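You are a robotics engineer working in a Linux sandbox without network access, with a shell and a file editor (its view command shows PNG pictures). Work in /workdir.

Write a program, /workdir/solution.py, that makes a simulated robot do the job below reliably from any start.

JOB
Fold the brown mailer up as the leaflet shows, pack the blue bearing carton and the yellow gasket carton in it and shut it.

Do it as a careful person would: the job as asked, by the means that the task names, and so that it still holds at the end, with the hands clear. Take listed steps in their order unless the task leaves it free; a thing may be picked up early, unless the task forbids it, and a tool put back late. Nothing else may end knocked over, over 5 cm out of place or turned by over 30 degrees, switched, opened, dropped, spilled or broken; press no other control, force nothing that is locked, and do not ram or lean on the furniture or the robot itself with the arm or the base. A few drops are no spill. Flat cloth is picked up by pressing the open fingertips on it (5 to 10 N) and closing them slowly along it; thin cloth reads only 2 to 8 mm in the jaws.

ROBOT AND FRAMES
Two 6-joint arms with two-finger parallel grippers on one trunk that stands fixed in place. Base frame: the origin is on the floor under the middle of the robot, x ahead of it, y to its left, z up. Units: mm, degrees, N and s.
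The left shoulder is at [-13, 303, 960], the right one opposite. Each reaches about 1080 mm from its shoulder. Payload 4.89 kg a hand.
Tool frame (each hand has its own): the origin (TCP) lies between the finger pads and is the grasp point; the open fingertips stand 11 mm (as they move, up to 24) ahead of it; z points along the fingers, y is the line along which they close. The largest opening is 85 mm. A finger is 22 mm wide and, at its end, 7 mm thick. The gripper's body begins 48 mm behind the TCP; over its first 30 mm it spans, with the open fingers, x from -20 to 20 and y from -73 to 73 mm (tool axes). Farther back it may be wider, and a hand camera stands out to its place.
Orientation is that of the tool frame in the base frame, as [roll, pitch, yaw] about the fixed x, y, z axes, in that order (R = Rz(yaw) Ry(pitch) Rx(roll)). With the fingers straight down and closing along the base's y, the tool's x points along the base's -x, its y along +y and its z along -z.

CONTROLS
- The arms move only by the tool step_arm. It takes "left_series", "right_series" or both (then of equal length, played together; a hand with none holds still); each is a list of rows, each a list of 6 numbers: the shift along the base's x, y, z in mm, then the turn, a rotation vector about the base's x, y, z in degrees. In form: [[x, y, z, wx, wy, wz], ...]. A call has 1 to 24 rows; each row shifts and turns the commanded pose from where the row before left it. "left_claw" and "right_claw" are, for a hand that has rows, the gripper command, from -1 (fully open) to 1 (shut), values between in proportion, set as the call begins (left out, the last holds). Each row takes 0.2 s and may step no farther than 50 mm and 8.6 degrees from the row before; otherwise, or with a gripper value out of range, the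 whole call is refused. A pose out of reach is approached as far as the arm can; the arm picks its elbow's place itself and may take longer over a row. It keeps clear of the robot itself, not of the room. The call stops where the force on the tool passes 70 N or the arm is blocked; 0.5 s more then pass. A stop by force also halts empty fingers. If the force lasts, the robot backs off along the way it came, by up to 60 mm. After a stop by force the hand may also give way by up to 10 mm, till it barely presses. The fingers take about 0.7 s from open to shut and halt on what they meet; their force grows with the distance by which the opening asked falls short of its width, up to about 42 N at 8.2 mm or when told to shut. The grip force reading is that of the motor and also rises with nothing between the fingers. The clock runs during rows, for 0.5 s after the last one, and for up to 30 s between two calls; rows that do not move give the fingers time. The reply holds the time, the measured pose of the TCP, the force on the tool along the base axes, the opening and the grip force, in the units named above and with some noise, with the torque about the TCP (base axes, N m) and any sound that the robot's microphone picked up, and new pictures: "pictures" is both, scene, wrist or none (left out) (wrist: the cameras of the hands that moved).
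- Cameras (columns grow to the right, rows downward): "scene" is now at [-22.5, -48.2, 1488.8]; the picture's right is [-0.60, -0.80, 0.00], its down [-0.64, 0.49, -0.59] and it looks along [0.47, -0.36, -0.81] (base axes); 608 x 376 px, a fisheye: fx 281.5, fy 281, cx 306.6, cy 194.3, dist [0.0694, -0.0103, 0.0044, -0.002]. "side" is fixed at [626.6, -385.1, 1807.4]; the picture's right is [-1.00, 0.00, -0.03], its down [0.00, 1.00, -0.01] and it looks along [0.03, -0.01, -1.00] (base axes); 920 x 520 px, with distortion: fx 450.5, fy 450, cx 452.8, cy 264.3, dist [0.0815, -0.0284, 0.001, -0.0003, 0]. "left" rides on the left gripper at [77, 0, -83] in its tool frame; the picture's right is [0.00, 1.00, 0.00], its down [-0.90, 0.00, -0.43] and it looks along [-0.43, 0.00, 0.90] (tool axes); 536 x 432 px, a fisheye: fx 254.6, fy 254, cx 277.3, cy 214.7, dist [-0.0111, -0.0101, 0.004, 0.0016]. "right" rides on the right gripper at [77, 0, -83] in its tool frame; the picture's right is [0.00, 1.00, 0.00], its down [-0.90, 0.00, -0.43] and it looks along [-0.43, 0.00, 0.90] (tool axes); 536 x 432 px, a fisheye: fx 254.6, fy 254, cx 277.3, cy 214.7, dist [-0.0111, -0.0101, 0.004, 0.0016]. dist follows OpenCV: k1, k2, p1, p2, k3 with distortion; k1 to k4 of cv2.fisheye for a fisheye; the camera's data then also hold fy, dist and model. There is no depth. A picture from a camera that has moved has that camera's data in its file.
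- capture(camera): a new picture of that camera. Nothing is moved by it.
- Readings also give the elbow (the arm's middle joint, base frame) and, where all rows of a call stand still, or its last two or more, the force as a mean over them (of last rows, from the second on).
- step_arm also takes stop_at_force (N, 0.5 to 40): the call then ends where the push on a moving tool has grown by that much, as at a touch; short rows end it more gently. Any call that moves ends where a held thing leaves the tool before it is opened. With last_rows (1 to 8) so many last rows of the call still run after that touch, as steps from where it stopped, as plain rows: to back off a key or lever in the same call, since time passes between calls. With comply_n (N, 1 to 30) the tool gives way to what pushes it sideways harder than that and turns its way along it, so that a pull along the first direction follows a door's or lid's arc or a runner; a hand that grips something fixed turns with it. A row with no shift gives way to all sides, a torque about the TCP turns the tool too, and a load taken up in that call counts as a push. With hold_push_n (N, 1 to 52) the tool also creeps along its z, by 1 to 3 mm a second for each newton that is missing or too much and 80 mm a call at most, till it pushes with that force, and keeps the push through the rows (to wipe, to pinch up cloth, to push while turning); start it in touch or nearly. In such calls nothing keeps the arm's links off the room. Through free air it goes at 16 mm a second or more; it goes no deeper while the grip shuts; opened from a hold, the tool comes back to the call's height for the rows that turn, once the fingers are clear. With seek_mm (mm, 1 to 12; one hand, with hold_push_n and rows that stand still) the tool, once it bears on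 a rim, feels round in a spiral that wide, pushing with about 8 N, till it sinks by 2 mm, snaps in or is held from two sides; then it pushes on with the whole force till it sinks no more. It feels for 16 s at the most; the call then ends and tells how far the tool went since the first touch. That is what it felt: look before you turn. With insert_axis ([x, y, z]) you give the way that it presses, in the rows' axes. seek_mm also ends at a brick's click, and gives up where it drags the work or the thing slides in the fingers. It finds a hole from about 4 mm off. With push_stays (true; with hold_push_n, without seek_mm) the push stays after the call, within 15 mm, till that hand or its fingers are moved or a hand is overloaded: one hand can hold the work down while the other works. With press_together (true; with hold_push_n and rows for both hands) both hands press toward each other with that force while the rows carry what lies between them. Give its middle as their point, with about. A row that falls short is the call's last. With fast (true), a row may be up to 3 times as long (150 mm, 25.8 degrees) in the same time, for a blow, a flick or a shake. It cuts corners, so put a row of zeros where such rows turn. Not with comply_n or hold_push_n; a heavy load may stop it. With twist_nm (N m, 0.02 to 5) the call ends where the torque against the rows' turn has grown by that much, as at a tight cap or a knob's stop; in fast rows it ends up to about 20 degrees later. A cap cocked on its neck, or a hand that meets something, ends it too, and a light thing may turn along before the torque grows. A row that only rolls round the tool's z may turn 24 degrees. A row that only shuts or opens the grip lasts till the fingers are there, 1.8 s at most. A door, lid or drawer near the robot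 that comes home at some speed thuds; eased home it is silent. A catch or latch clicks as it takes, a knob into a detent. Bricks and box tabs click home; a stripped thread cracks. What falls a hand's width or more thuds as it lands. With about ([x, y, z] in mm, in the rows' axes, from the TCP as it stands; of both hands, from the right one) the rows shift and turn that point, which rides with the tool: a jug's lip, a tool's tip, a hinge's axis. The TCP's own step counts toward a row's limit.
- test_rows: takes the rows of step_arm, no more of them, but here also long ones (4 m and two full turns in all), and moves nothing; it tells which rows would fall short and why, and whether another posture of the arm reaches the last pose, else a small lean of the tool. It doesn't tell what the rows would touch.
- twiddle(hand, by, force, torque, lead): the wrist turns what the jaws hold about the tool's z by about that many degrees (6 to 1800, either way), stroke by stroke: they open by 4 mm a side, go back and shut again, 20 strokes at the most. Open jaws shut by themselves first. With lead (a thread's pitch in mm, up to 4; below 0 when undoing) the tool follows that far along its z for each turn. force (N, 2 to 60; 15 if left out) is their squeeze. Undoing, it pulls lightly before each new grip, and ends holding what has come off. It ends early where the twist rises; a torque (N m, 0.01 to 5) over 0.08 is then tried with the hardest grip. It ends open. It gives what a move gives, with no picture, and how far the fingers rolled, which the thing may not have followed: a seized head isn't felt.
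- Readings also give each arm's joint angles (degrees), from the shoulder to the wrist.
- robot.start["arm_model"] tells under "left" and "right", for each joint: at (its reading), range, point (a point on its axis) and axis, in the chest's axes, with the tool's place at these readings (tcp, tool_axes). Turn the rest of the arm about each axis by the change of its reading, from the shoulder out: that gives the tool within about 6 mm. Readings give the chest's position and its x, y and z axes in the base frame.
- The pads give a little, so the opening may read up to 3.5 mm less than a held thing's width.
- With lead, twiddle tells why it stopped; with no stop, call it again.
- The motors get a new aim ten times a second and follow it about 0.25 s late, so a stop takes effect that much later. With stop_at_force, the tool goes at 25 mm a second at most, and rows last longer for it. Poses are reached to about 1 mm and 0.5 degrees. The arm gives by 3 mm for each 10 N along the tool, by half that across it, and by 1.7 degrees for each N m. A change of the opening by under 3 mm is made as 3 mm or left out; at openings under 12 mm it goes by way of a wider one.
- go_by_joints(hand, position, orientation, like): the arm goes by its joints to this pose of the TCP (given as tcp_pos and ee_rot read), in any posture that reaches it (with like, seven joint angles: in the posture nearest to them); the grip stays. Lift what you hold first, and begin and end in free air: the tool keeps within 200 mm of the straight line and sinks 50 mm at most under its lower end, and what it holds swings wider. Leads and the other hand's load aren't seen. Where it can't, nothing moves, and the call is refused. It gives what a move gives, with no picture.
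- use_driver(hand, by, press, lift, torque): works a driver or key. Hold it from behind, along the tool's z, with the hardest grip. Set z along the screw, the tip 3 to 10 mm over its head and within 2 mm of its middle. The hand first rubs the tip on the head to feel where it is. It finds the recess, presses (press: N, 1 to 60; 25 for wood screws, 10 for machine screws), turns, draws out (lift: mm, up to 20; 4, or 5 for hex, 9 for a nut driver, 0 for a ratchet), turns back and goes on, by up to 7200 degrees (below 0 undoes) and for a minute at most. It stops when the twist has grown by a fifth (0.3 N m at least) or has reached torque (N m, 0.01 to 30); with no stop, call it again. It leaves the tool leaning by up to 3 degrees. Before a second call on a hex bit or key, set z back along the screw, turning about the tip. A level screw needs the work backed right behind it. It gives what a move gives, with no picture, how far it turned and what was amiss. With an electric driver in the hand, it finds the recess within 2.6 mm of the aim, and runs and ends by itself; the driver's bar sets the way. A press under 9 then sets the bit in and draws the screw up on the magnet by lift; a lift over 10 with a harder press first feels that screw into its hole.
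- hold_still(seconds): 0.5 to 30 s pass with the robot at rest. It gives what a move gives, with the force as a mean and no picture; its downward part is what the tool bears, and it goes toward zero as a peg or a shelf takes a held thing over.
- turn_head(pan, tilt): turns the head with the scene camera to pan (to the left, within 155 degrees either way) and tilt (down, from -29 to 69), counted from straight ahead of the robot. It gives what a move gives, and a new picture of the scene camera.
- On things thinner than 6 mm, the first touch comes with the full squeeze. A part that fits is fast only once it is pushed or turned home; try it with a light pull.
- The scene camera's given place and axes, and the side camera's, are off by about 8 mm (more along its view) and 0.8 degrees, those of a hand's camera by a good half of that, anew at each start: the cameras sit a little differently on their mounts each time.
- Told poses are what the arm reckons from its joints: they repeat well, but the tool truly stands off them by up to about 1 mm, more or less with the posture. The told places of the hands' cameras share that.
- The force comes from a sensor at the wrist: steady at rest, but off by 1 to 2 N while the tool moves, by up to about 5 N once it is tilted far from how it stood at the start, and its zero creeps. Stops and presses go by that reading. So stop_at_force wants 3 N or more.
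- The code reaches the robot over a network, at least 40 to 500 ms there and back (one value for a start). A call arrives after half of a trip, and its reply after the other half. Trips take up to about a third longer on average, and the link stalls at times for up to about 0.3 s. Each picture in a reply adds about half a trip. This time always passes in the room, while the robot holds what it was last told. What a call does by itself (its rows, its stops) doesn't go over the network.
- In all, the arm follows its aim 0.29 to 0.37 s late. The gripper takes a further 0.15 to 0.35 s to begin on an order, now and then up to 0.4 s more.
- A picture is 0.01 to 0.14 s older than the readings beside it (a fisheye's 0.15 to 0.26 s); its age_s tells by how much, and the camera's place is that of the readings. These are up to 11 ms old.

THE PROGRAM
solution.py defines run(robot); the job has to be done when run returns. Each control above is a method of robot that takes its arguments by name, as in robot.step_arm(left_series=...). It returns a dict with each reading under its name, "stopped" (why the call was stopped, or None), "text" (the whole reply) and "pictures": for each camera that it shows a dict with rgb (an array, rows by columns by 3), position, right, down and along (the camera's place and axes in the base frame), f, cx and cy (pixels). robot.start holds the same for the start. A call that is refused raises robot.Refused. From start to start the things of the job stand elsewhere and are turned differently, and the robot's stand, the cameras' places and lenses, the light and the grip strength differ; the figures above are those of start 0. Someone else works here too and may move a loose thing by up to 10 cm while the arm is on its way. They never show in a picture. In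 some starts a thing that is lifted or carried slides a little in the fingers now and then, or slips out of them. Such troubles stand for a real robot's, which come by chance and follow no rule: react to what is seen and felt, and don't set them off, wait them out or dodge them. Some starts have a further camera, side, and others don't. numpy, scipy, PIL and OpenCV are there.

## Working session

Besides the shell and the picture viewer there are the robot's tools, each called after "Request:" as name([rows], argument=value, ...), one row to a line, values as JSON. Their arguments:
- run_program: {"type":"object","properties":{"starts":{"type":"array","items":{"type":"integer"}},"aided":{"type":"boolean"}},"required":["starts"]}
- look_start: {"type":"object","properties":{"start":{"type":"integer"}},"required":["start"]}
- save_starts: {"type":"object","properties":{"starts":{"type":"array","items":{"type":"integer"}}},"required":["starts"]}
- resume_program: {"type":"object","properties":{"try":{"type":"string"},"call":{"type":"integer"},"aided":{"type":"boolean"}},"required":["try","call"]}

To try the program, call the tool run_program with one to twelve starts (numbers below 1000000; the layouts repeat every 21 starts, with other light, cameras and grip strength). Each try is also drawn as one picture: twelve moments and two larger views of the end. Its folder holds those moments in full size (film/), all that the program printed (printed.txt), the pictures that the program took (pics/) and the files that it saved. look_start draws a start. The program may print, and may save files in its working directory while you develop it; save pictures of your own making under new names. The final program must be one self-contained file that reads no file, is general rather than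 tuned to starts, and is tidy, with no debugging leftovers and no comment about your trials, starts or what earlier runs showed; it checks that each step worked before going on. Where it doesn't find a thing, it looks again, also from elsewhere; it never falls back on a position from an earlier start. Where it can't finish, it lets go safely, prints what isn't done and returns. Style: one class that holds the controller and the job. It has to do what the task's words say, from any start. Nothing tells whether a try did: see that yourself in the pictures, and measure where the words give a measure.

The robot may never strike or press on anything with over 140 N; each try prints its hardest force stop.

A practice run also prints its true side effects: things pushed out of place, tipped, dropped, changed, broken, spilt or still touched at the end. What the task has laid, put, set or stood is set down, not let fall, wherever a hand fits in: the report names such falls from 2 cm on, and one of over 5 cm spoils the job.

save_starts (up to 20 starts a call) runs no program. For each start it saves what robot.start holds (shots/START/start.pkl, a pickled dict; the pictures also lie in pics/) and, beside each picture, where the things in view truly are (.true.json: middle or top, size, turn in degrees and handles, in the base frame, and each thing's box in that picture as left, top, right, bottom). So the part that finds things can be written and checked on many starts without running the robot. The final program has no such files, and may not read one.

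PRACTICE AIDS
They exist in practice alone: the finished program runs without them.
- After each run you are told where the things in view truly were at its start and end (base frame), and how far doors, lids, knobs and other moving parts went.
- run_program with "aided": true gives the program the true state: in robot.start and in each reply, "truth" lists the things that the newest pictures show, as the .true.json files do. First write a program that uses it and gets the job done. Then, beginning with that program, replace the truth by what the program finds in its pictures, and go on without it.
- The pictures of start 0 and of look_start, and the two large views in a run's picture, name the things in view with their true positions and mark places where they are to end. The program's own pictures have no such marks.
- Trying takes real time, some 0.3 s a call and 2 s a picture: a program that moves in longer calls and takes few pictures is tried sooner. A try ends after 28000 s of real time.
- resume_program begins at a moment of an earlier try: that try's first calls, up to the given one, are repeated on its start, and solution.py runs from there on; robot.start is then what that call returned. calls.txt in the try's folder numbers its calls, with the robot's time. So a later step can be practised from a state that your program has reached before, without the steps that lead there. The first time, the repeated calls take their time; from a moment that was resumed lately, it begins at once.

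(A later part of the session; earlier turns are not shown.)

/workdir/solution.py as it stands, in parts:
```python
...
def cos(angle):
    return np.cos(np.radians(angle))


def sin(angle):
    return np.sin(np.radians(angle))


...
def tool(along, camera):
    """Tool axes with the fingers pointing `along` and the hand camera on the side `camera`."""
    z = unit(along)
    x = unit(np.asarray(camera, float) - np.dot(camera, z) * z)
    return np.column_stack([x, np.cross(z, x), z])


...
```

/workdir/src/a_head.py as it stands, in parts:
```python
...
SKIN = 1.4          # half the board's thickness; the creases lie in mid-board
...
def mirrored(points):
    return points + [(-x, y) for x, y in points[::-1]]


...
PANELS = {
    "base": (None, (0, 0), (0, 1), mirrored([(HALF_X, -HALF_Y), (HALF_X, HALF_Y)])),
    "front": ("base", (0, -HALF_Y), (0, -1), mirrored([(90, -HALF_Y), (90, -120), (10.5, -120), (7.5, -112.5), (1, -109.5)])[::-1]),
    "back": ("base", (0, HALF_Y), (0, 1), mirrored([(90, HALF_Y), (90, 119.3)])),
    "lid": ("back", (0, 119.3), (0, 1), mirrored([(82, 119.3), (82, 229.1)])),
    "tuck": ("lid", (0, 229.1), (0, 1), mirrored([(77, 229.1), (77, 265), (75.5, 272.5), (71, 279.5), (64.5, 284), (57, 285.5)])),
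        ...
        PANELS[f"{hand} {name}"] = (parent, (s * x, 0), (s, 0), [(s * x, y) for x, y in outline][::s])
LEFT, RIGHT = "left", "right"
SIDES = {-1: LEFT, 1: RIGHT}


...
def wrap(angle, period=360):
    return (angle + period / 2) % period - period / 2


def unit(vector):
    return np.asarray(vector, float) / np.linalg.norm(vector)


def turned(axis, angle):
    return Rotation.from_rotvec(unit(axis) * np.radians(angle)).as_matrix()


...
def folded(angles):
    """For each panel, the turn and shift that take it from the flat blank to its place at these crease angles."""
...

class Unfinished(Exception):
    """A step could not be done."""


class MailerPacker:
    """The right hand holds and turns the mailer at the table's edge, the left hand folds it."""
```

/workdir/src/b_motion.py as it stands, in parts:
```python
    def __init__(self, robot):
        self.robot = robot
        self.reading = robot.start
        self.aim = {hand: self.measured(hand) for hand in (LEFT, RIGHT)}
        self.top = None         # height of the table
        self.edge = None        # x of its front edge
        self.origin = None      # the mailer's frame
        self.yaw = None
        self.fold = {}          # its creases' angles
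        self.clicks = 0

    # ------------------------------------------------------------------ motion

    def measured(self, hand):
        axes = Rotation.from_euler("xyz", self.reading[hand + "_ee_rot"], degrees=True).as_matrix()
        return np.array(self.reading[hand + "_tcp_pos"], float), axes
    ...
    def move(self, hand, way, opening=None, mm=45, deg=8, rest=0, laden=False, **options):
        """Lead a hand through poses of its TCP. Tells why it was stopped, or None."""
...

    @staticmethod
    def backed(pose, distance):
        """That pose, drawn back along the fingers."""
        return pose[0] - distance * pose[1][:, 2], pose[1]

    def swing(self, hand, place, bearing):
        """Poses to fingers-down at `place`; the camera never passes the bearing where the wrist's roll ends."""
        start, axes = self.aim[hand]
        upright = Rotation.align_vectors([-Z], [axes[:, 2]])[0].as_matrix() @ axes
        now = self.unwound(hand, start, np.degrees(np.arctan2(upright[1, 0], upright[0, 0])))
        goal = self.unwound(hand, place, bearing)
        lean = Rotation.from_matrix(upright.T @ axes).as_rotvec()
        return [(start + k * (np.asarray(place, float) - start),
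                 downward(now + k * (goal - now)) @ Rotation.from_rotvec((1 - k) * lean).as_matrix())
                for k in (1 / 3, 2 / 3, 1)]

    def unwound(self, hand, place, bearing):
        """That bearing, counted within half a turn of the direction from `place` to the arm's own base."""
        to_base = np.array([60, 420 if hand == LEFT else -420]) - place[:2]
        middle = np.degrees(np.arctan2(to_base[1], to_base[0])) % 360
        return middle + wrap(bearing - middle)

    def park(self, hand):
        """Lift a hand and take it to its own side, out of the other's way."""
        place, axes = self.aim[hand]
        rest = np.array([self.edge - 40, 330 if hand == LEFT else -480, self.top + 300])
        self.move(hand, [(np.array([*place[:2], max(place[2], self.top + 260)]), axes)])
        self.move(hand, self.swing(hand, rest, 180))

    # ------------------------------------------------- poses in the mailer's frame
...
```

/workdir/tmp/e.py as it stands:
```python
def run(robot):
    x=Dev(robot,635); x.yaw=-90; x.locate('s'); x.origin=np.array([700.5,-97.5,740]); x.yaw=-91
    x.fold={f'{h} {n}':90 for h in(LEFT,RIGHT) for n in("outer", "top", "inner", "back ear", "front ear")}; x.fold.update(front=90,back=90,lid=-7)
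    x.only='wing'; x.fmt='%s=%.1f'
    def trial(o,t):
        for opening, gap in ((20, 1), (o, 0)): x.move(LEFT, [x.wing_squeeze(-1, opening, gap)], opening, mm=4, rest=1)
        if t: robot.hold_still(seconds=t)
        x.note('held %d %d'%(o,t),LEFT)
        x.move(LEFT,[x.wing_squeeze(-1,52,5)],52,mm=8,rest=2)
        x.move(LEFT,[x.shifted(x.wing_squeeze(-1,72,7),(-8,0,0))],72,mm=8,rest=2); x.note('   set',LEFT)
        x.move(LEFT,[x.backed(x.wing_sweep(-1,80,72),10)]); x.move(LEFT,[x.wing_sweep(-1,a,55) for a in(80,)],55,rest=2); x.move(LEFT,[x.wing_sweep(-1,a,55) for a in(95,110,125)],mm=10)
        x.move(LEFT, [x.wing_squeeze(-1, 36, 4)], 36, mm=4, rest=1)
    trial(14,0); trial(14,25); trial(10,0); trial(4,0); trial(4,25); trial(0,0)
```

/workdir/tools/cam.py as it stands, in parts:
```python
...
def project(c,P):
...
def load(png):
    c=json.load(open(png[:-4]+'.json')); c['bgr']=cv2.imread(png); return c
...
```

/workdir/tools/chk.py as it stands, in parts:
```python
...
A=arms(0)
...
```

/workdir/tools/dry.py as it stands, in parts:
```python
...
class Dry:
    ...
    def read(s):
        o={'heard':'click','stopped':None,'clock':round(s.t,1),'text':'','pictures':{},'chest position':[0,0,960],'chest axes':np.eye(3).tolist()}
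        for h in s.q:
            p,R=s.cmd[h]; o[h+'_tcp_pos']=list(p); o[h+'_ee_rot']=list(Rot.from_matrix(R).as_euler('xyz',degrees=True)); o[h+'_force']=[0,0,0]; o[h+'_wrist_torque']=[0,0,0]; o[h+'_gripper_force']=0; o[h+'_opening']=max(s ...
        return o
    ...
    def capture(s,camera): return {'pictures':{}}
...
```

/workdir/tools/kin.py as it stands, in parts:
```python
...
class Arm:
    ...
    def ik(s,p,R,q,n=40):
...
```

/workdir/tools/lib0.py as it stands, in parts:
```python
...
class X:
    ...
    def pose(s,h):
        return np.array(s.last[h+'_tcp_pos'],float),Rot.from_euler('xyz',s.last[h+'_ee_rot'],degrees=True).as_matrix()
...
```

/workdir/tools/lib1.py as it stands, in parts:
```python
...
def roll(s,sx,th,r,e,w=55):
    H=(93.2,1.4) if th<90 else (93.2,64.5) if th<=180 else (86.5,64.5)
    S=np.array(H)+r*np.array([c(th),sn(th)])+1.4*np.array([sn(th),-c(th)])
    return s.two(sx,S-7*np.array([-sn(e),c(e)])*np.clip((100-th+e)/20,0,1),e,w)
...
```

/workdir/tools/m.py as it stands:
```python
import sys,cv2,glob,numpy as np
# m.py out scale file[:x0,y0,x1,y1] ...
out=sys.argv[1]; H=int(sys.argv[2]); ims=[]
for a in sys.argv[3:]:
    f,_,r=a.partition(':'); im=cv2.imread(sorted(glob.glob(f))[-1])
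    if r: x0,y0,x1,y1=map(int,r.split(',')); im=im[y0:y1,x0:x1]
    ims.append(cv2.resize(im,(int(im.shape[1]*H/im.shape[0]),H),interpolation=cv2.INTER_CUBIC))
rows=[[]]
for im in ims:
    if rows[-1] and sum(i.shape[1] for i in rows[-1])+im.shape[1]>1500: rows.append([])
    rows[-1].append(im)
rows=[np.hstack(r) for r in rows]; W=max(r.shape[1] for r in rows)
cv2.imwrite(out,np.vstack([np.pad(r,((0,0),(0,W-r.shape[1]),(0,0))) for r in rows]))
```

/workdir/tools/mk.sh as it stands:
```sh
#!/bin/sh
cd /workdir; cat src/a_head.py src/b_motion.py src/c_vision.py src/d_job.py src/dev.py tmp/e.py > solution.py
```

```bash
cd /workdir; python3 tools/m.py tmp/m.png 400 shots/0/pics/000_right.png shots/0/pics/000_left.png shots/0/pics/000_scene.png shots/7/pics/000_right.png shots/7/pics/000_left.png shots/7/pics/000_scene.png; python3 - <<'E'
import json,glob,pickle,numpy as np
for k in range(21):
    T={}
    for f in glob.glob(f'shots/{k}/pics/*.true.json'):
        for t in json.load(open(f))['things']: T[t['name']]=t
    s=pickle.load(open(f'shots/{k}/start.pkl','rb'))
    g=lambda n:(' '.join('%5.0f'%v for v in [*T[n]['centre'][:2],T[n].get('yaw',0)]) if n in T else '   -     -     - ')
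    print('%2d'%k,'M',g('brown mailer'),'| B',g('blue bearing carton'),'| Y',g('yellow gasket carton'),'| L',np.round(s['left_tcp_pos']).astype(int),'R',np.round(s['right_tcp_pos']).astype(int),[n for n in T if 'mailer' not in n and 'carton' not in n])
E
```

```text
 0 M   771  -325  -114 | B   706   -68   -15 | Y   729  -735   -49 | L [ 559  -46 1060] R [ 440 -541 1057] []
 1 M   882  -307    58 | B   838    38    49 | Y   952  -576     9 | L [ 646   20 1007] R [ 472 -360  994] []
 2 M   855  -349   137 | B   907    42  -173 | Y   774  -665   -36 | L [ 442  478 1058] R [ 451 -392 1073] []
 3 M   843  -370    37 | B   688   -74   -94 | Y   966  -582   -20 | L [ 560   36 1059] R [ 469 -583 1078] []
 4 M   789  -264   -86 | B   809    65   123 | Y   760  -614    70 | L [597  49 986] R [ 482 -476 1006] []
 5 M   816  -298    32 | B   686    21  -173 | Y   863  -637   169 | L [560   2 991] R [ 531 -479 1051] []
 6 M   832  -298  -165 | B   830     0  -102 | Y   682  -467   108 | L [565 555 976] R [ 498 -445 1067] []
 7 M   762  -360   -48 | B   753   -29   -46 | Y   775  -723   -64 | L [ 445  452 1003] R [ 450 -501 1050] []
 8 M   751  -303  -106 | B   672     2    16 | Y   783  -611    66 | L [ 560  -19 1021] R [ 526 -608 1069] []
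 9 M   716  -250  -119 | B   879    42   -95 | Y   730  -572  -115 | L [ 553   88 1036] R [ 331 -716 1005] []
10 M   819  -237   103 | B   683   -85   -41 | Y   807  -676   127 | L [ 560  -10 1050] R [ 538 -566 1002] []
11 M   706  -251  -102 | B   880    47   112 | Y   812  -524   160 | L [583 554 981] R [ 590 -478 1080] []
12 M   810  -276  -106 | B   739    45  -114 | Y   867  -584    -5 | L [ 557   54 1021] R [ 319 -712 1077] []
13 M   813  -320    -3 | B   961    36   179 | Y   698  -520  -169 | L [ 656   31 1010] R [ 497 -443  975] []
14 M   850  -243    47 | B   813    21    -4 | Y   999  -427   124 | L [ 554   84 1064] R [ 554 -489 1001] []
15 M   830  -303   -20 | B   796   122  -136 | Y   770  -663  -112 | L [ 560  -18 1060] R [ 529 -593 1013] []
16 M   807  -353  -107 | B   777     7    70 | Y   915  -623    18 | L [646  28 992] R [ 507 -595 1059] []
17 M   734  -297  -107 | B   872    94  -140 | Y   705  -637   -29 | L [ 560  -30 1081] R [ 550 -458 1000] []
18 M   867  -258    52 | B   736    40    32 | Y   696  -512  -150 | L [ 620   96 1029] R [ 542 -518 1055] []
19 M   776  -352   -19 | B   912    99   -10 | Y   877  -638   176 | L [ 455  474 1024] R [ 322 -728  997] []
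20 M   808  -339   115 | B   800     3  -152 | Y   797  -605   -40 | L [ 557   64 1052] R [ 400 -442 1031] []
```

View /workdir/tmp/m.png

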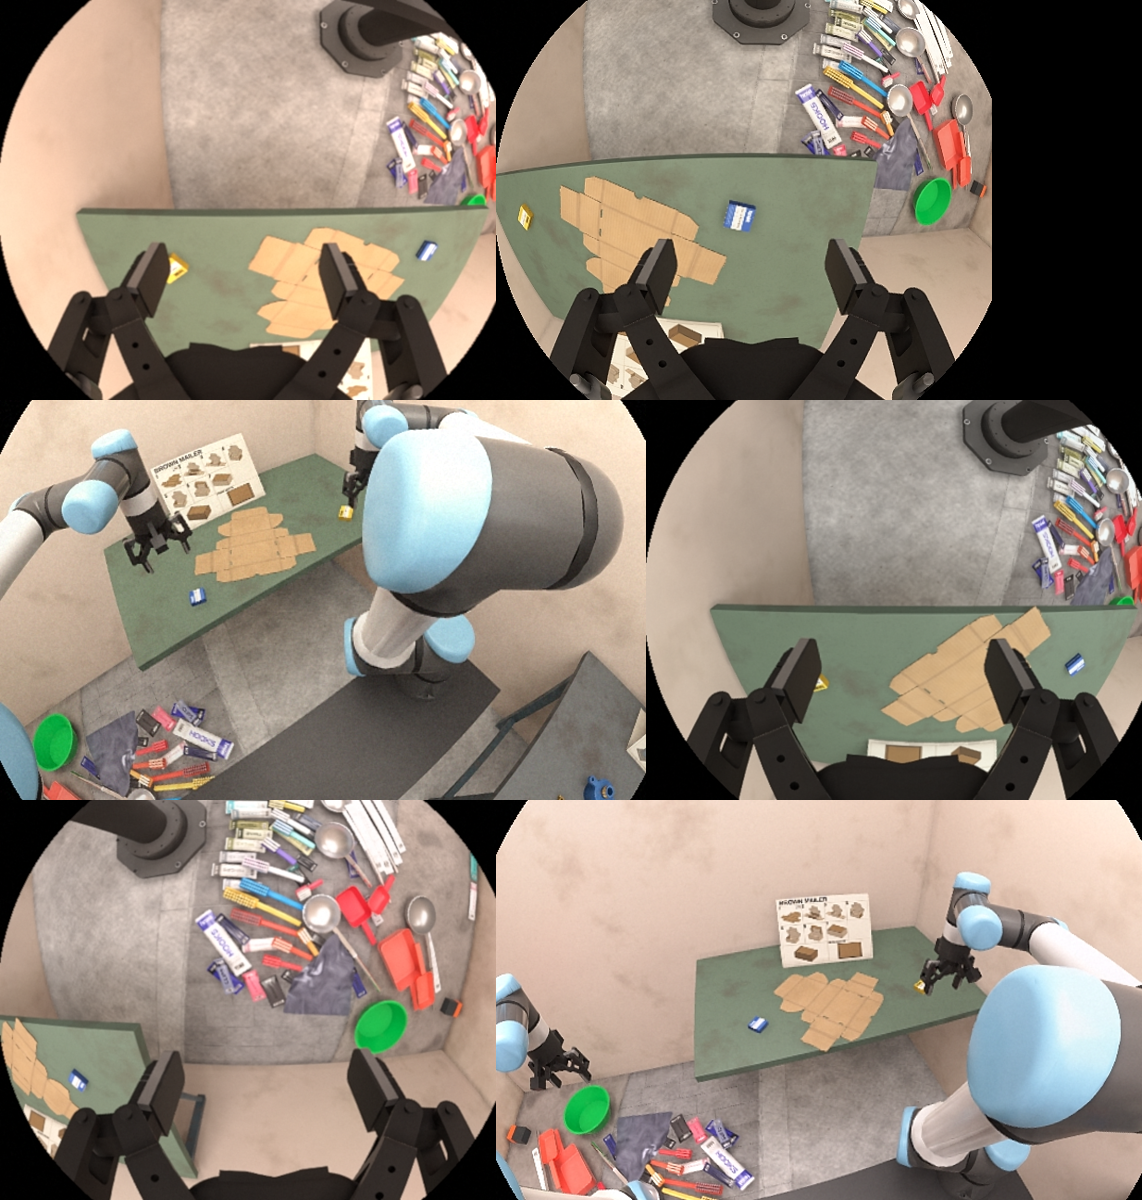

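```bash
cd /workdir; cat > tools/col.py <<'E'
import sys; sys.path[:0]=['tools','.']
import numpy as np, cv2, json, glob, pickle, cam, solution as S
np.set_printoptions(precision=2,suppress=True,linewidth=200)
def feat(rgb):
    L=np.log(rgb.astype(float)+4); return np.stack([L[...,0]-L[...,1],L[...,2]-L[...,1],L[...,1]],-1)
rows={}
for k in range(40):
    T={}
    for f in glob.glob(f'shots/{k}/pics/*.true.json'):
        for t in json.load(open(f))['things']: T[t['name']]=t
    s=pickle.load(open(f'shots/{k}/start.pkl','rb'))
    assert abs(S.wrap(s['left_ee_rot'][2]-180))<1 and abs(S.wrap(s['right_ee_rot'][2]-180))<1,k
    m=T['brown mailer']; Q=S.turned(S.Z,m['yaw']); o=np.array(m['centre'])
    for h in('left','right'):
        c=s['pictures'][h]; F=feat(c['rgb'])
        def at(P):
            uv=np.round(cam.project(c,P)).astype(int); ok=(uv[:,0]>20)&(uv[:,0]<515)&(uv[:,1]>5)&(uv[:,1]<425); v=F[uv[ok,1],uv[ok,0]]; return v[v[:,2]>np.log(55)]
        g=np.random.default_rng(0)
        card=at(o+np.c_[g.uniform(-70,70,400),g.uniform(-90,250,400),np.zeros(400)]@Q.T)
        P=np.c_[g.uniform(700,1000,1500),g.uniform(-800,200,1500),np.full(1500,740)]; P=P[np.linalg.norm(P-o-Q@[0,52,0],axis=1)>265]; tab=at(P)
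        if len(card)<60 or len(tab)<60: continue
        t=np.median(tab,0); rows.setdefault('table',[]).append(t); rows.setdefault('table sd',[]).append(1.48*np.median(abs(tab-t),0))
        rows.setdefault('card',[]).append(np.median(card,0)-t); rows.setdefault('card sd',[]).append(1.48*np.median(abs(card-np.median(card,0)),0))
        rows.setdefault('card max',[]).append(np.exp(np.median(card,0)[[0,1,2]]*[1,1,0]+np.median(card,0)[2])-4)
        fl=at(np.c_[g.uniform(300,600,300),g.uniform(-500,0,300),np.zeros(300)]); rows.setdefault('floor',[]).append(np.median(fl,0)-t)
        w=at(np.c_[g.uniform(300,900,300),g.uniform(-1500,-1400,300),g.uniform(300,700,300)])
        if len(w)>30: rows.setdefault('wall',[]).append(np.median(w,0)-t)
        for n in('blue bearing carton','yellow gasket carton'):
            if n in T:
                v=at(np.array(T[n]['centre'])+np.c_[g.uniform(-30,30,600),g.uniform(-30,30,600),np.full(600,5)])
                if len(v)>400:
                    v=v-t; v=v[np.argsort(v[:,1]*(1 if n[0]=='y' else -1))[:80]]; rows.setdefault(n,[]).append(np.median(v,0))
for n,v in rows.items(): print('%-22s'%n,len(v),*np.percentile(v,[0,10,50,90,100],axis=0))
E
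python3 tools/col.py
```

```text
table                  76 [-0.21 -0.21  4.69] [-0.18 -0.18  4.85] [-0.13 -0.13  4.94] [-0.09 -0.08  5.08] [-0.01 -0.05  5.18]
table sd               76 [0.01 0.01 0.03] [0.01 0.01 0.03] [0.01 0.01 0.06] [0.02 0.02 0.1 ] [0.02 0.02 0.16]
card                   76 [ 0.2  -0.15  0.18] [ 0.29 -0.14  0.21] [ 0.3  -0.13  0.26] [ 0.31 -0.12  0.3 ] [ 0.32 -0.11  0.34]
card sd                76 [0.   0.01 0.02] [0.   0.01 0.02] [0.01 0.01 0.03] [0.01 0.02 0.04] [0.03 0.02 0.11]
card max               76 [162.19 102.41 143.  ] [193.06 119.63 162.5 ] [212.11 136.89 179.  ] [239.94 155.22 201.5 ] [252.63 180.52 219.  ]
floor                  76 [0.13 0.1  0.11] [0.14 0.11 0.18] [0.15 0.12 0.23] [0.15 0.12 0.27] [0.16 0.13 0.31]
blue bearing carton    62 [-0.34  0.38 -0.85] [-0.25  0.54 -0.68] [-0.2   0.62 -0.19] [-0.12  0.66 -0.09] [-0.04  0.68  0.03]
yellow gasket carton   63 [ 0.19 -1.91 -0.57] [ 0.25 -1.28 -0.35] [ 0.31 -0.96 -0.  ] [ 0.35 -0.68  0.42] [ 0.38 -0.46  0.46]
wall                   38 [0.2  0.04 0.17] [0.21 0.05 0.19] [0.22 0.06 0.27] [0.22 0.06 0.32] [0.23 0.07 0.34]
```

```bash
cd /workdir; cat tools/chk.py | head -30; python3 - <<'E'
import sys; sys.path[:0]=['tools','.']
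from chk import *
import solution as S
np.set_printoptions(precision=1,suppress=True)
a=A['right']; print(a.pt,a.ax,a.tcp,a.rng,sep='\n')
for lean in (0,20,40):
  for z in (760,900,1000,1100,1200):
    out=[]
    for b in (0,30):
      R=S.tool((S.sin(lean)*S.cos(b),S.sin(lean)*S.sin(b),-S.cos(lean)),(-1,0,0)); q=a.at
      for r in range(600,1300,5):
        p=np.array([60+r*S.cos(b),-420+r*S.sin(b),z]); q,e=a.ik(p,R,q,100)
        if e>1 or q[2]<20: break
      w=p-240*R[:,2]-[60,-420,960]
      out.append((r,round(np.linalg.norm(w-[0,0,110]))))
    print(lean,z,out)
E
```

```text
import sys; sys.path.insert(0,'/workdir/tools')
from kin import *
from lib0 import unit,frame,rot
from scipy.spatial.transform import Slerp
A=arms(0)
def links(h,q):
    t,R,P,Ax=A[h].fk(q); z=R[:,2]; w=P[5]-100*z
    sh=P[1]; el=P[2]; w1=P[3]; w2=P[4]
    u=unit(w2-w1); v=unit(w-w2)
    off=unit(sh-P[0]); fa=el+off*(np.dot(w1-el,off)); caps=[(fa,w1,58),(w1-50*u,w2,40),(w2-50*v,w,40),(w-50*z,P[5]+60*z,40),(P[5]+60*z-25*R[:,1],P[5]+60*z+25*R[:,1],38),(t+R@[40,0,-88],t+R@[77,0,-88],22),(sh+50*unit(sh-P[0]),el+50*unit(sh-P[0]),65),(el-130*unit(sh-P[0])*0,el+(P[0]-sh)*1.0,65)]
    return np.array([[*(a+(b-a)*k),r] for a,b,r in caps for k in np.linspace(0,1,10)])
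def track(h,way,q=None,edge=635,other=None,name=''):
    q=A[h].at.copy() if q is None else q
    p0,R0=A[h].fk(q)[:2]; lo=q.copy(); hi=q.copy(); err=0; clr=1e9; gap=1e9
    for p,R in way:
        w=Rot.from_matrix(R@R0.T).as_rotvec(); n=int(max(1,np.linalg.norm(p-p0)/40,np.linalg.norm(w)/.15))
        for k in np.arange(1,n+1)/n:
            q,e=A[h].ik(p0+(p-p0)*k,Rot.from_rotvec(w*k).as_matrix()@R0,q); err=max(err,e); lo=np.minimum(lo,q); hi=np.maximum(hi,q)
            L=links(h,q); d=np.hypot(np.maximum(edge-L[:,0],0),np.maximum(L[:,2]-740,0))-L[:,3]; clr=min(clr,d.min())
            if other is not None:
                M=links(*other); gap=min(gap,(np.linalg.norm(L[:,None,:3]-M[None,:,:3],axis=2)-L[:,None,3]-M[None,:,3]).min())
        p0,R0=p,R
    m=np.minimum(lo-A[h].rng[:,0],A[h].rng[:,1]-hi)
    print(f'{name:14s}{h[0]} err {err:5.1f} table {clr:4.0f} gap {min(gap,999):4.0f} margins',np.round(m).astype(int),'q5',int(lo[4]),int(hi[4]),'end',np.round(q).astype(int))
    return q
def BF(c,yaw):
    Q=rot([0,0,1],yaw); o=np.array([c[0],c[1],740.])
    return lambda p,R,L=23.5:(o+Q@np.array(p,float)-Q@R[:,2]*L,Q@R)
c=lambda a:np.cos(np.radians(a)); s=lambda a:np.sin(np.radians(a))
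[[  60.  -420.   960. ]
 [ 143.5 -310.1  960. ]
 [ -22.9 -348.2 1370.7]
 [ 283.9 -581.4 1298.7]
 [ 360.7 -480.3 1298.7]
 [ 440.4 -540.8 1198.7]]
[[ 0.   0.   1. ]
 [ 0.6  0.8  0. ]
 [ 0.6  0.8  0. ]
 [-0.6 -0.8  0. ]
 [-0.8  0.6 -0. ]
 [ 0.   0.  -1. ]]
[ 440.5 -540.8 1056.7]
[[-170.  170.]
 [ -95.  112.]
 [   2.  164.]
 [ -66.  273.]
 [-170.  170.]
 [-175.  175.]]
0 760 [(915, 918), (915, 918)]
0 900 [(895, 898), (895, 898)]
0 1000 [(865, 882), (865, 882)]
0 1100 [(820, 863), (820, 863)]
0 1200 [(760, 845), (760, 845)]
20 760 [(995, 917), (995, 917)]
20 900 [(985, 905), (985, 905)]
20 1000 [(960, 892), (960, 892)]
20 1100 [(920, 876), (920, 876)]
20 1200 [(870, 864), (870, 864)]
40 760 [(1045, 900), (1045, 900)]
40 900 [(1045, 891), (1045, 891)]
40 1000 [(1035, 888), (1035, 888)]
40 1100 [(1005, 877), (1005, 877)]
40 1200 [(965, 869), (965, 869)]
```

```bash
cd /workdir; python3 - <<'E'
import re
a=open('src/a_head.py').read()
a=a.replace('''LEFT, RIGHT = "left", "right"
SIDES = {-1: LEFT, 1: RIGHT}
''','''
# The things of the job as sets of prisms: outline and height.
SIZES = {"blue": (52, 52, 18), "yellow": (75, 50, 20)}
SOLIDS = {name: {"base": (mirrored([(x / 2, -y / 2), (x / 2, y / 2)]), z)} for name, (x, y, z) in SIZES.items()}
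SOLIDS["mailer"] = {name: (panel[3], 2 * SKIN) for name, panel in PANELS.items()}

LEFT, RIGHT = "left", "right"
SIDES = {-1: LEFT, 1: RIGHT}
ARM_BASES = {LEFT: np.array([60, 420, 960]), RIGHT: np.array([60, -420, 960])}
CAMERA = np.array([77, 0, -83])     # a hand camera's place in the tool's frame
SIGHT = 9                           # a line of sight at this angle to the fingers passes well clear of them
MOUNT = [f"mount {k}" for k in range(6)]    # how far a camera sits off its told pose: mm, then degrees

# The map of the table top: x and y of its cells.
CELL = 4
MAP = np.stack(np.meshgrid(np.arange(300, 1400, CELL), np.arange(-1200, 600, CELL)), -1)
''')
a=a.replace('''class Unfinished''','''def placed(thing, known):
    """The turns and shifts that put a thing's prisms in the base frame."""
    frame, origin = turned(Z, known["yaw"]), np.array([known["x"], known["y"], known["z"]])
    places = [folded(known)["base"]] if thing in SIZES else list(folded(known).values())[1:]
    return np.array([frame @ axes for axes, _ in places]), np.array([frame @ shift + origin for _, shift in places])


def rims(thing):
    """Points along the rims of a thing's prisms, as rows: prism, point, direction, -1 below or 1 on top."""
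    rows = []
    for index, (outline, height) in enumerate(SOLIDS[thing].values()):
        corners = np.array(outline, float)
        for start, end in zip(corners, np.roll(corners, -1, 0)):
            length = np.linalg.norm(end - start)
            for k in np.arange(2.5, length - 2, 1.5 if thing in SIZES else 4) / length:
                point, along = start + k * (end - start), (end - start) / length
                rows += [(index, *point, 0, *along, 0, -1), (index, *point, height, *along, 0, 1)]
    return np.array(rows)


def eye(view, known):
    """The place and axes of a picture's camera, corrected for the way that it sits on its mount."""
    offset = np.array([known[f"{view['hand']} {name}"] for name in MOUNT])
    axes = np.column_stack([view["right"], view["down"], view["along"]])
    return view["position"] + axes @ offset[:3], axes @ Rotation.from_rotvec(offset[3:], degrees=True).as_matrix()


def project(view, known, points):
    """Where points appear in a fisheye picture."""
    place, axes = eye(view, known)
    rays = (points - place) @ axes
    off_axis = np.linalg.norm(rays[..., :2], axis=-1, keepdims=True) + 1e-9
    angle = np.arctan2(off_axis, rays[..., 2:])
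    angle = angle * np.polyval([*view["dist"][::-1], 1], angle ** 2)
    return rays[..., :2] / off_axis * angle * [view["f"], view["fy"]] + [view["cx"], view["cy"]]


def sample(image, pixels):
    return cv2.remap(image.astype(np.float32), pixels.astype(np.float32), None, cv2.INTER_LINEAR)


def on_plane(place, points, height):
    """x and y at which the lines of sight from `place` to the points meet a level plane."""
    rays = points - place
    return place[:2] + rays[..., :2] * (height - place[2]) / np.minimum(rays[..., 2:], -1)


def silhouette(thing, known, place, corner, cell, shape):
    """The cells of the table's plane that a thing hides from an eye at `place`."""
    mask = np.zeros(shape, np.uint8)
    for (outline, height), axes, shift in zip(SOLIDS[thing].values(), *placed(thing, known)):
        low, high = [(on_plane(place, np.c_[outline, np.full(len(outline), z)] @ axes.T + shift, known["z"]) - corner) / cell
                     for z in (0, height)]
        for face in [low, high, *np.stack([low, np.roll(low, 1, 0), np.roll(high, 1, 0), high], 1)]:
            cv2.fillPoly(mask, [np.round(np.clip(face, -1e4, 1e4) * 16).astype(np.int32)], 1, shift=4)
    return mask


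class Unfinished''')
open('src/a_head.py','w').write(a)
E
cat > src/c_vision.py <<'E'
    # ------------------------------------------------------------------- seeing

    def classify(self, view):
        """Add masks of what a picture shows, judged by each pixel's tint against the table's."""
        level = np.log(cv2.GaussianBlur(view["rgb"].astype(np.float32), (0, 0), 0.7) + 4)
        tint = np.stack([level[..., 0] - level[..., 1], level[..., 2] - level[..., 1]], -1)
        lit = level[..., 1] > np.log(60)
        bins = np.linspace(-0.5, 0.5, 101)
        counts = cv2.GaussianBlur(np.histogram2d(*tint[lit].T, [bins, bins])[0], (0, 0), 1.5)
        peaks = np.argwhere((counts == cv2.dilate(counts, np.ones((9, 9)))) & (counts > 0.08 * counts.max()))
        greenest = bins[min(peaks, key=sum)] + 0.005
        green = self.green.setdefault(view["hand"], greenest)
        near = lit & (np.linalg.norm(tint - green, axis=-1) < 0.05)
        if near.sum() > 5000:
            green = np.median(tint[near], 0)
            self.light[view["hand"]] = np.median(level[..., 1][near])
        red, blue = np.moveaxis(tint - green, -1, 0)
        bright = level[..., 1] - self.light.get(view["hand"], np.log(130))
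        view["table"] = (np.hypot(red, blue) < 0.075) & (bright > -1)
        view["mailer"] = (red > 0.16) & (red < 0.6) & (blue < -0.03) & (blue > -0.38) & (bright > -0.9)
        view["blue"] = (blue > 0.36) & (red < 0.1) & (bright > -1.4)
        view["yellow"] = (blue < -0.42) & (red > 0.12) & (red < 0.55) & (bright > -1)
        view["open"] = (bright > -0.5) | view["table"] | view["mailer"] | view["blue"] | view["yellow"]
        return view

    def look(self, hand, target, distance, bearing=180, lean=10):
        """Aim a hand's camera at a point, from the side of that bearing, and take a picture."""
        toward = np.array([cos(bearing), sin(bearing), 0])
        for lean in np.arange(lean, 55, 3):
            axes = tool(-cos(lean - SIGHT) * Z - sin(lean - SIGHT) * toward, toward)
            place = target + distance * (cos(lean) * Z + sin(lean) * toward) - axes @ CAMERA
            if self.stretch(hand, (place, axes)) < 885:
                break
        self.rise(hand, min(place[2], (self.top or place[2]) + 210))
        self.move(hand, self.swing(hand, place, bearing)[:-1] + [(place, axes)], rest=2)
        return self.picture(hand)

    def picture(self, hand):
        return self.classify({**self.robot.capture(camera=hand)["pictures"][hand], "hand": hand})

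    def mapped(self, views, mask, height):
        """A mask of the pictures laid on the map: 1 where it holds, -1 where it doesn't, 0 where nothing was seen."""
        points = np.dstack([MAP, np.full(MAP.shape[:2], height)])
        votes = sum(sample(2.0 * view[mask] - view["open"], project(view, self.mounts, points)) for view in views)
        return np.clip(votes, -1, 1)

    def search(self, views, thing, known, yaws, span):
        """The place, within `span` of the one believed, and the yaw at which a thing's silhouette fits best."""
        votes = self.mapped(views, thing, known["z"])
        half = 20 if thing in SIZES else 85
        middle = np.array([known["x"], known["y"]])
        within = np.linalg.norm(MAP - middle, axis=-1) < span
        best = -np.inf, known
        for yaw in yaws:
            inside = silhouette(thing, {**known, "yaw": yaw}, eye(views[0], self.mounts)[0], middle - half * CELL, CELL, (2 * half + 1,) * 2)
            pattern = 2.0 * inside - cv2.dilate(inside, np.ones((7, 7)))
            scores = np.where(within, cv2.filter2D(votes, -1, pattern, borderType=cv2.BORDER_CONSTANT), -np.inf)
            score = scores.max() / np.abs(pattern).sum()
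            if score > best[0]:
                x, y = MAP[np.unravel_index(scores.argmax(), scores.shape)]
                best = score, {**known, "x": float(x), "y": float(y), "yaw": float(yaw)}
        return best

    def edges(self, view, thing, known, span):
        """Match the rim points on a thing's silhouette to edges in a picture, up to `span` pixels away.

        Gives the matched rows of rims(), their edges' pixels and normals, and how many points were in view.
        """
        rows = self.rims[thing]
        axes, shifts = (part[rows[:, 0].astype(int)] for part in placed(thing, known))
        points, along = (np.einsum("nij,nj->ni", axes, part) for part in (rows[:, 1:4], rows[:, 4:7]))
        points, place = points + shifts, eye(view, known)[0]
        side, face, sight = np.cross(along, axes[..., 2]), axes[..., 2] * rows[:, 7:], place - points
        outward = np.cross(along, sight)
        outward *= np.sign((outward * (side + face)).sum(1, keepdims=True)) / np.linalg.norm(outward, axis=1, keepdims=True)
        bounding = (side * sight).sum(1) * (face * sight).sum(1) < 0
        corner = np.array([known["x"], known["y"]]) - 500
        hidden = silhouette(thing, known, place, corner, 1, (1000, 1000))
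        for gap in (2.5, 5, 8):
            bounding &= sample(hidden, on_plane(place, points + gap * outward, known["z"])[None] - corner)[0] == 0
        rows, points, outward, along = (part[bounding] for part in (rows, points, outward, along))
        pixels = project(view, known, points)
        normals = (project(view, known, points + along) - pixels)[:, ::-1] * [1, -1]
        normals *= np.sign((normals * (project(view, known, points + outward) - pixels)).sum(1, keepdims=True))
        normals /= np.linalg.norm(normals, axis=1, keepdims=True) + 1e-9

        def profile(image, steps):
            return sample(image, pixels[:, None] + steps[..., None] * normals[:, None])

        steps = np.arange(-span - 3, span + 3.1, 0.5)
        inside, clear = profile(view[thing], steps) > 0.5, profile(view["open"], steps) > 0.9
        leaving = inside[:, 2:-10] & inside[:, 5:-7] & ~inside[:, 6:-6] & ~inside[:, 9:-3] & clear[:, 9:-3] & clear[:, 12:]
        found = steps[6:-6][np.where(leaving, np.abs(steps[6:-6]), np.inf).argmin(1)]
        colours = profile(view["rgb"], found[:, None] + np.linspace(-2.5, 2.5, 11))
        contrast = colours[:, :1] - colours[:, -1:]
        share = ((colours - colours[:, -1:]) * contrast).sum(2) / ((contrast ** 2).sum(2) + 1e-6)
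        found = found - 2.75 + 0.5 * np.clip(share, 0, 1).sum(1)
        matched = leaving.any(1)
        in_view = (profile(view["open"], np.arange(-5.0, 6)) > 0.9).all(1) | matched
        return rows[matched], (pixels + found[:, None] * normals)[matched], normals[matched], in_view.sum()

    def fit(self, views, thing, known, spread, spans=(16, 10, 6, 4, 3, 3)):
        """Adjust the values named in `spread`, each uncertain by that much, till a thing's silhouette lies on the edges seen.

        Gives all values, and the share of the silhouette in view that then lies on an edge.
        """
        def misfit(steps):
            values = {**known, **{name: known[name] + step * spread[name] for name, step in zip(spread, steps)}}
            axes, shifts = placed(thing, values)
            errors = []
            for view, (rows, pixels, normals, _) in zip(views, matches):
                prism = rows[:, 0].astype(int)
                points = np.einsum("nij,nj->ni", axes[prism], rows[:, 1:4]) + shifts[prism]
                errors.append(((project(view, values, points) - pixels) * normals).sum(1))
            return np.concatenate(errors), values

        known = values = {**dict.fromkeys(PANELS, 0), **self.mounts, **known}
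        steps, identity = np.zeros(len(spread)), np.eye(len(spread))
        for span in spans:
            matches = [self.edges(view, thing, values, span) for view in views]
            errors = misfit(steps)[0]
            slopes = np.column_stack([(misfit(steps + 0.01 * row)[0] - errors) / 0.01 for row in identity])
            change = np.zeros(len(spread))
            for scale in (span / 2, span / 4, span / 4):
                weighted = slopes.T / (1 + ((errors + slopes @ change) / scale) ** 2) ** 2 / (1 + scale ** 2)
                change = -np.linalg.solve(weighted @ slopes + identity, weighted @ errors + steps)
            steps = steps + change
            errors, values = misfit(steps)
        return values, (np.abs(errors) < 1.5).sum() / max(sum(match[3] for match in matches), 60)
E
cat >> src/b_motion.py <<'E'

E
python3 - <<'E'
b=open('/workdir/src/b_motion.py').read()
b=b.replace('''        self.clicks = 0

''','''        self.clicks = 0
        self.mounts = {f"{hand} {name}": 0.0 for hand in self.aim for name in MOUNT}
        self.green, self.light = {}, {}     # the table's tint and brightness in each camera
        self.rims = {thing: rims(thing) for thing in SOLIDS}

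''',1)
b=b.replace('''        to_base = np.array([60, 420 if hand == LEFT else -420]) - place[:2]
''','''        to_base = ARM_BASES[hand][:2] - place[:2]
''')
b=b.replace('''    def park(self, hand):
        """Lift a hand and take it to its own side, out of the other's way."""
        place, axes = self.aim[hand]
        rest = np.array([self.edge - 40, 330 if hand == LEFT else -480, self.top + 300])
        self.move(hand, [(np.array([*place[:2], max(place[2], self.top + 260)]), axes)])
        self.move(hand, self.swing(hand, rest, 180))
''','''    @staticmethod
    def stretch(hand, pose):
        """How far the wrist is from the arm's base in that pose; the arm is nearly straight at 910."""
        return np.linalg.norm(pose[0] - 242 * pose[1][:, 2] - ARM_BASES[hand])

    def rise(self, hand, height):
        """Lift a hand that is below that height, drawing it in as far as the arm needs."""
        place, axes = self.aim[hand]
        if place[2] < height - 5:
            place = np.array([*place[:2], height])
            while self.stretch(hand, (place, axes)) > 895:
                place = place + 5 * unit((ARM_BASES[hand] - place) * [1, 1, 0])
            self.move(hand, [(place, axes)])

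    def park(self, hand):
        """Lift a hand and take it to its own side, out of the other's way."""
        self.rise(hand, self.top + 260)
        self.move(hand, self.swing(hand, np.array([self.edge - 40, 330 if hand == LEFT else -480, self.top + 300]), 180))
''')
open('/workdir/src/b_motion.py','w').write(b)
E
cat > tools/vis.py <<'E'
"""helpers to try the vision on saved pictures"""
import sys; sys.path[:0]=['/workdir/tools','/workdir']
import numpy as np, cv2, json, glob, pickle, time, solution as S
np.set_printoptions(precision=1,suppress=True,linewidth=200)
class R0:
    start={h+k:v for h in('left','right') for k,v in(('_ee_rot',[0,0,0]),('_tcp_pos',[0,0,0]))}
def packer(): return S.MailerPacker(R0())
def truth(*files):
    T={}
    for f in files:
        for t in json.load(open(f))['things']: T[t['name']]=t
    return T
def load(x,png):
    c=json.load(open(png[:-4]+'.json')); c={k:np.array(v) if isinstance(v,list) else v for k,v in c.items()}
    c['rgb']=cv2.imread(png)[...,::-1].copy(); c['hand']='left' if 'left' in png else 'right'; return x.classify(c)
def draw(x,v,thing,known,k=2,masks=False):
    im=v['rgb'][...,::-1].copy()
    if masks:
        im=(im*.5).astype(np.uint8)
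        for n,c in(('table',(0,110,0)),('mailer',(0,60,120)),('blue',(120,0,0)),('yellow',(0,120,120))): im[v[n]]+=np.array(c,np.uint8)
        im[~v['open']]=0
    im=cv2.resize(im,None,fx=k,fy=k,interpolation=cv2.INTER_CUBIC)
    if known:
        known={**x.mounts,**known}
        for (o,h),a,t in zip(S.SOLIDS[thing].values(),*S.placed(thing,known)):
            o=np.array(o,float); o=np.concatenate([o[i]+(o[(i+1)%len(o)]-o[i])*np.linspace(0,1,6)[:,None] for i in range(len(o))])
            u=S.project(v,known,np.c_[o,np.full(len(o),h)]@a.T+t); cv2.polylines(im,[np.round(((u+.5)*k-.5)*16).astype(np.int32)],True,(255,0,255),1,cv2.LINE_AA,4)
        r,p,n,_=x.edges(v,thing,known,3)
        for q in p: cv2.circle(im,tuple(np.round(((q+.5)*k-.5)*16).astype(int)),16,(0,255,255),-1,cv2.LINE_AA,4)
    return im
E
cat > tmp/v1.py <<'E'
from vis import *
ims=[]
for k in range(int(sys.argv[1]),int(sys.argv[2])):
    x=packer(); T=truth(*glob.glob(f'shots/{k}/pics/*.true.json')); m=T['brown mailer']
    V=[load(x,f'shots/{k}/pics/000_{h}.png') for h in('left','right')]
    t=time.time()
    sc,kn=max((x.search(V,'mailer',dict(x=820,y=-300,z=z,yaw=0),range(-180,180,8),400) for z in range(660,830,40)),key=lambda r:r[0]); t1=time.time()
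    f,q=x.fit(V,'mailer',kn,dict(x=20,y=20,yaw=10,z=30))
    print(k,'%.2f'%sc,kn['z'],np.array([kn['x']-m['centre'][0],kn['y']-m['centre'][1],S.wrap(kn['yaw']-m['yaw'])]),'fit %.2f'%q,np.array([f['x']-m['centre'][0],f['y']-m['centre'][1],f['z']-740,S.wrap(f['yaw']-m['yaw'])]),'t %.1f %.1f'%(t1-t,time.time()-t1),x.green['left'].round(2)*100,x.green['right'].round(2)*100)
    if len(ims)<4: ims+=[draw(x,V[0],'mailer',f,1,True),draw(x,V[1],'mailer',f,1)]
cv2.imwrite('tmp/m.png',np.vstack([np.hstack(ims[:2]),np.hstack(ims[2:4])]))
E
cp tmp/e_full.py tmp/e.py; tools/mk.sh; PYTHONPATH=tools python3 tmp/v1.py 0 21
```

```text
Traceback (most recent call last):
  File "/workdir/tmp/v1.py", line 1, in <module>
    from vis import *
  File "/workdir/tools/vis.py", line 3, in <module>
    import numpy as np, cv2, json, glob, pickle, time, solution as S
ModuleNotFoundError: No module named 'cv2'
```

```bash
cd /workdir; echo $PYTHONPATH; PYTHONPATH=tools:$PYTHONPATH python3 tmp/v1.py 0 21
```

```text
0 0.77 740 [ 1. -7. -2.] fit 0.95 [  4.3 -10.7  -4.9   0.4] t 1.9 0.1 [ -6. -20.] [ -2. -21.]
1 0.84 740 [6. 3. 2.] fit 0.78 [-1.1  0.2  7.6 -0. ] t 1.8 0.1 [-12. -14.] [-12. -14.]
2 0.79 740 [-7. -3.  3.] fit 0.59 [-2.6 -8.3 -3.2 -0.4] t 1.8 0.1 [-12. -14.] [-20. -10.]
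3 0.78 740 [-3. -2. -1.] fit 0.94 [ 4.1 -0.5 -5.9 -0.3] t 1.8 0.1 [-12. -12.] [-20.  -8.]
4 0.72 740 [-1. -8.  2.] fit 0.52 [ 4.9 -6.8 -4.7 -0.8] t 1.9 0.1 [-14.  -6.] [-18.  -8.]
5 0.72 740 [ 8. -2.  4.] fit 0.64 [ 3.4 -9.3  1.1  0.2] t 1.8 0.1 [ -9. -15.] [-12. -15.]
6 0.90 740 [0. 2. 1.] fit 0.93 [-2.2  1.   5.8  0.2] t 1.8 0.1 [-14. -12.] [ -8. -14.]
7 0.75 740 [10. -8. -4.] fit 0.74 [-1.7  0.1 12.5  0.4] t 2.0 0.1 [ -6. -15.] [-12. -16.]
8 0.73 740 [-7.  3. -2.] fit 0.63 [-9.2 -1.7  3.3  0.2] t 1.9 0.1 [-18.  -8.] [-16. -12.]
9 0.79 740 [-4. -6.  3.] fit 0.76 [ 5.8 -6.  -4.2 -0.8] t 1.9 0.1 [-16.  -6.] [-14.  -6.]
10 0.75 740 [ 1.  1. -3.] fit 0.90 [-2.6  3.   3.2 -0.3] t 2.0 0.1 [-14. -18.] [-14. -16.]
11 0.89 740 [-2.  3.  2.] fit 0.92 [ 0.8 -1.5 -2.8  0.7] t 1.8 0.1 [-12. -14.] [ -8. -18.]
12 0.58 740 [-2.  4. -2.] fit 0.46 [-12.2  10.5  15.3   0.6] t 1.7 0.1 [-18. -12.] [-16. -14.]
13 0.83 740 [-5.  0. -1.] fit 0.99 [ 4.  -1.4 -5.2  0.1] t 1.6 0.1 [-15.  -9.] [-18.  -8.]
14 0.72 740 [-6. -9. -3.] fit 0.92 [ 0.1 -5.2 -2.2 -0.3] t 1.6 0.1 [-15.  -9.] [-16.  -8.]
15 0.75 740 [2. 3. 0.] fit 0.67 [-1.3  2.3  4.4 -0.4] t 1.6 0.1 [-14.  -9.] [-15. -12.]
16 0.83 740 [ 1. -7. -1.] fit 0.82 [-2.9 -5.5  5.9 -0.2] t 1.6 0.1 [ -9. -15.] [ -6. -20.]
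17 0.86 740 [ 6.  1. -1.] fit 0.94 [ 6.6 -0.9 -0.8 -0.1] t 1.6 0.1 [-14. -10.] [-12. -12.]
18 0.80 740 [1. 2. 0.] fit 0.98 [-1.4  1.9  2.5  0.3] t 1.6 0.1 [-10. -15.] [ -8. -15.]
19 0.80 740 [ -8. -12.  -1.] fit 0.87 [-6.3 -4.1  7.5  0.8] t 1.6 0.1 [-20.  -6.] [-20.  -8.]
20 0.86 740 [-12.   3.   1.] fit 0.92 [-3.7 -2.3 -7.2  0.1] t 1.6 0.1 [-12. -14.] [-14. -12.]
```

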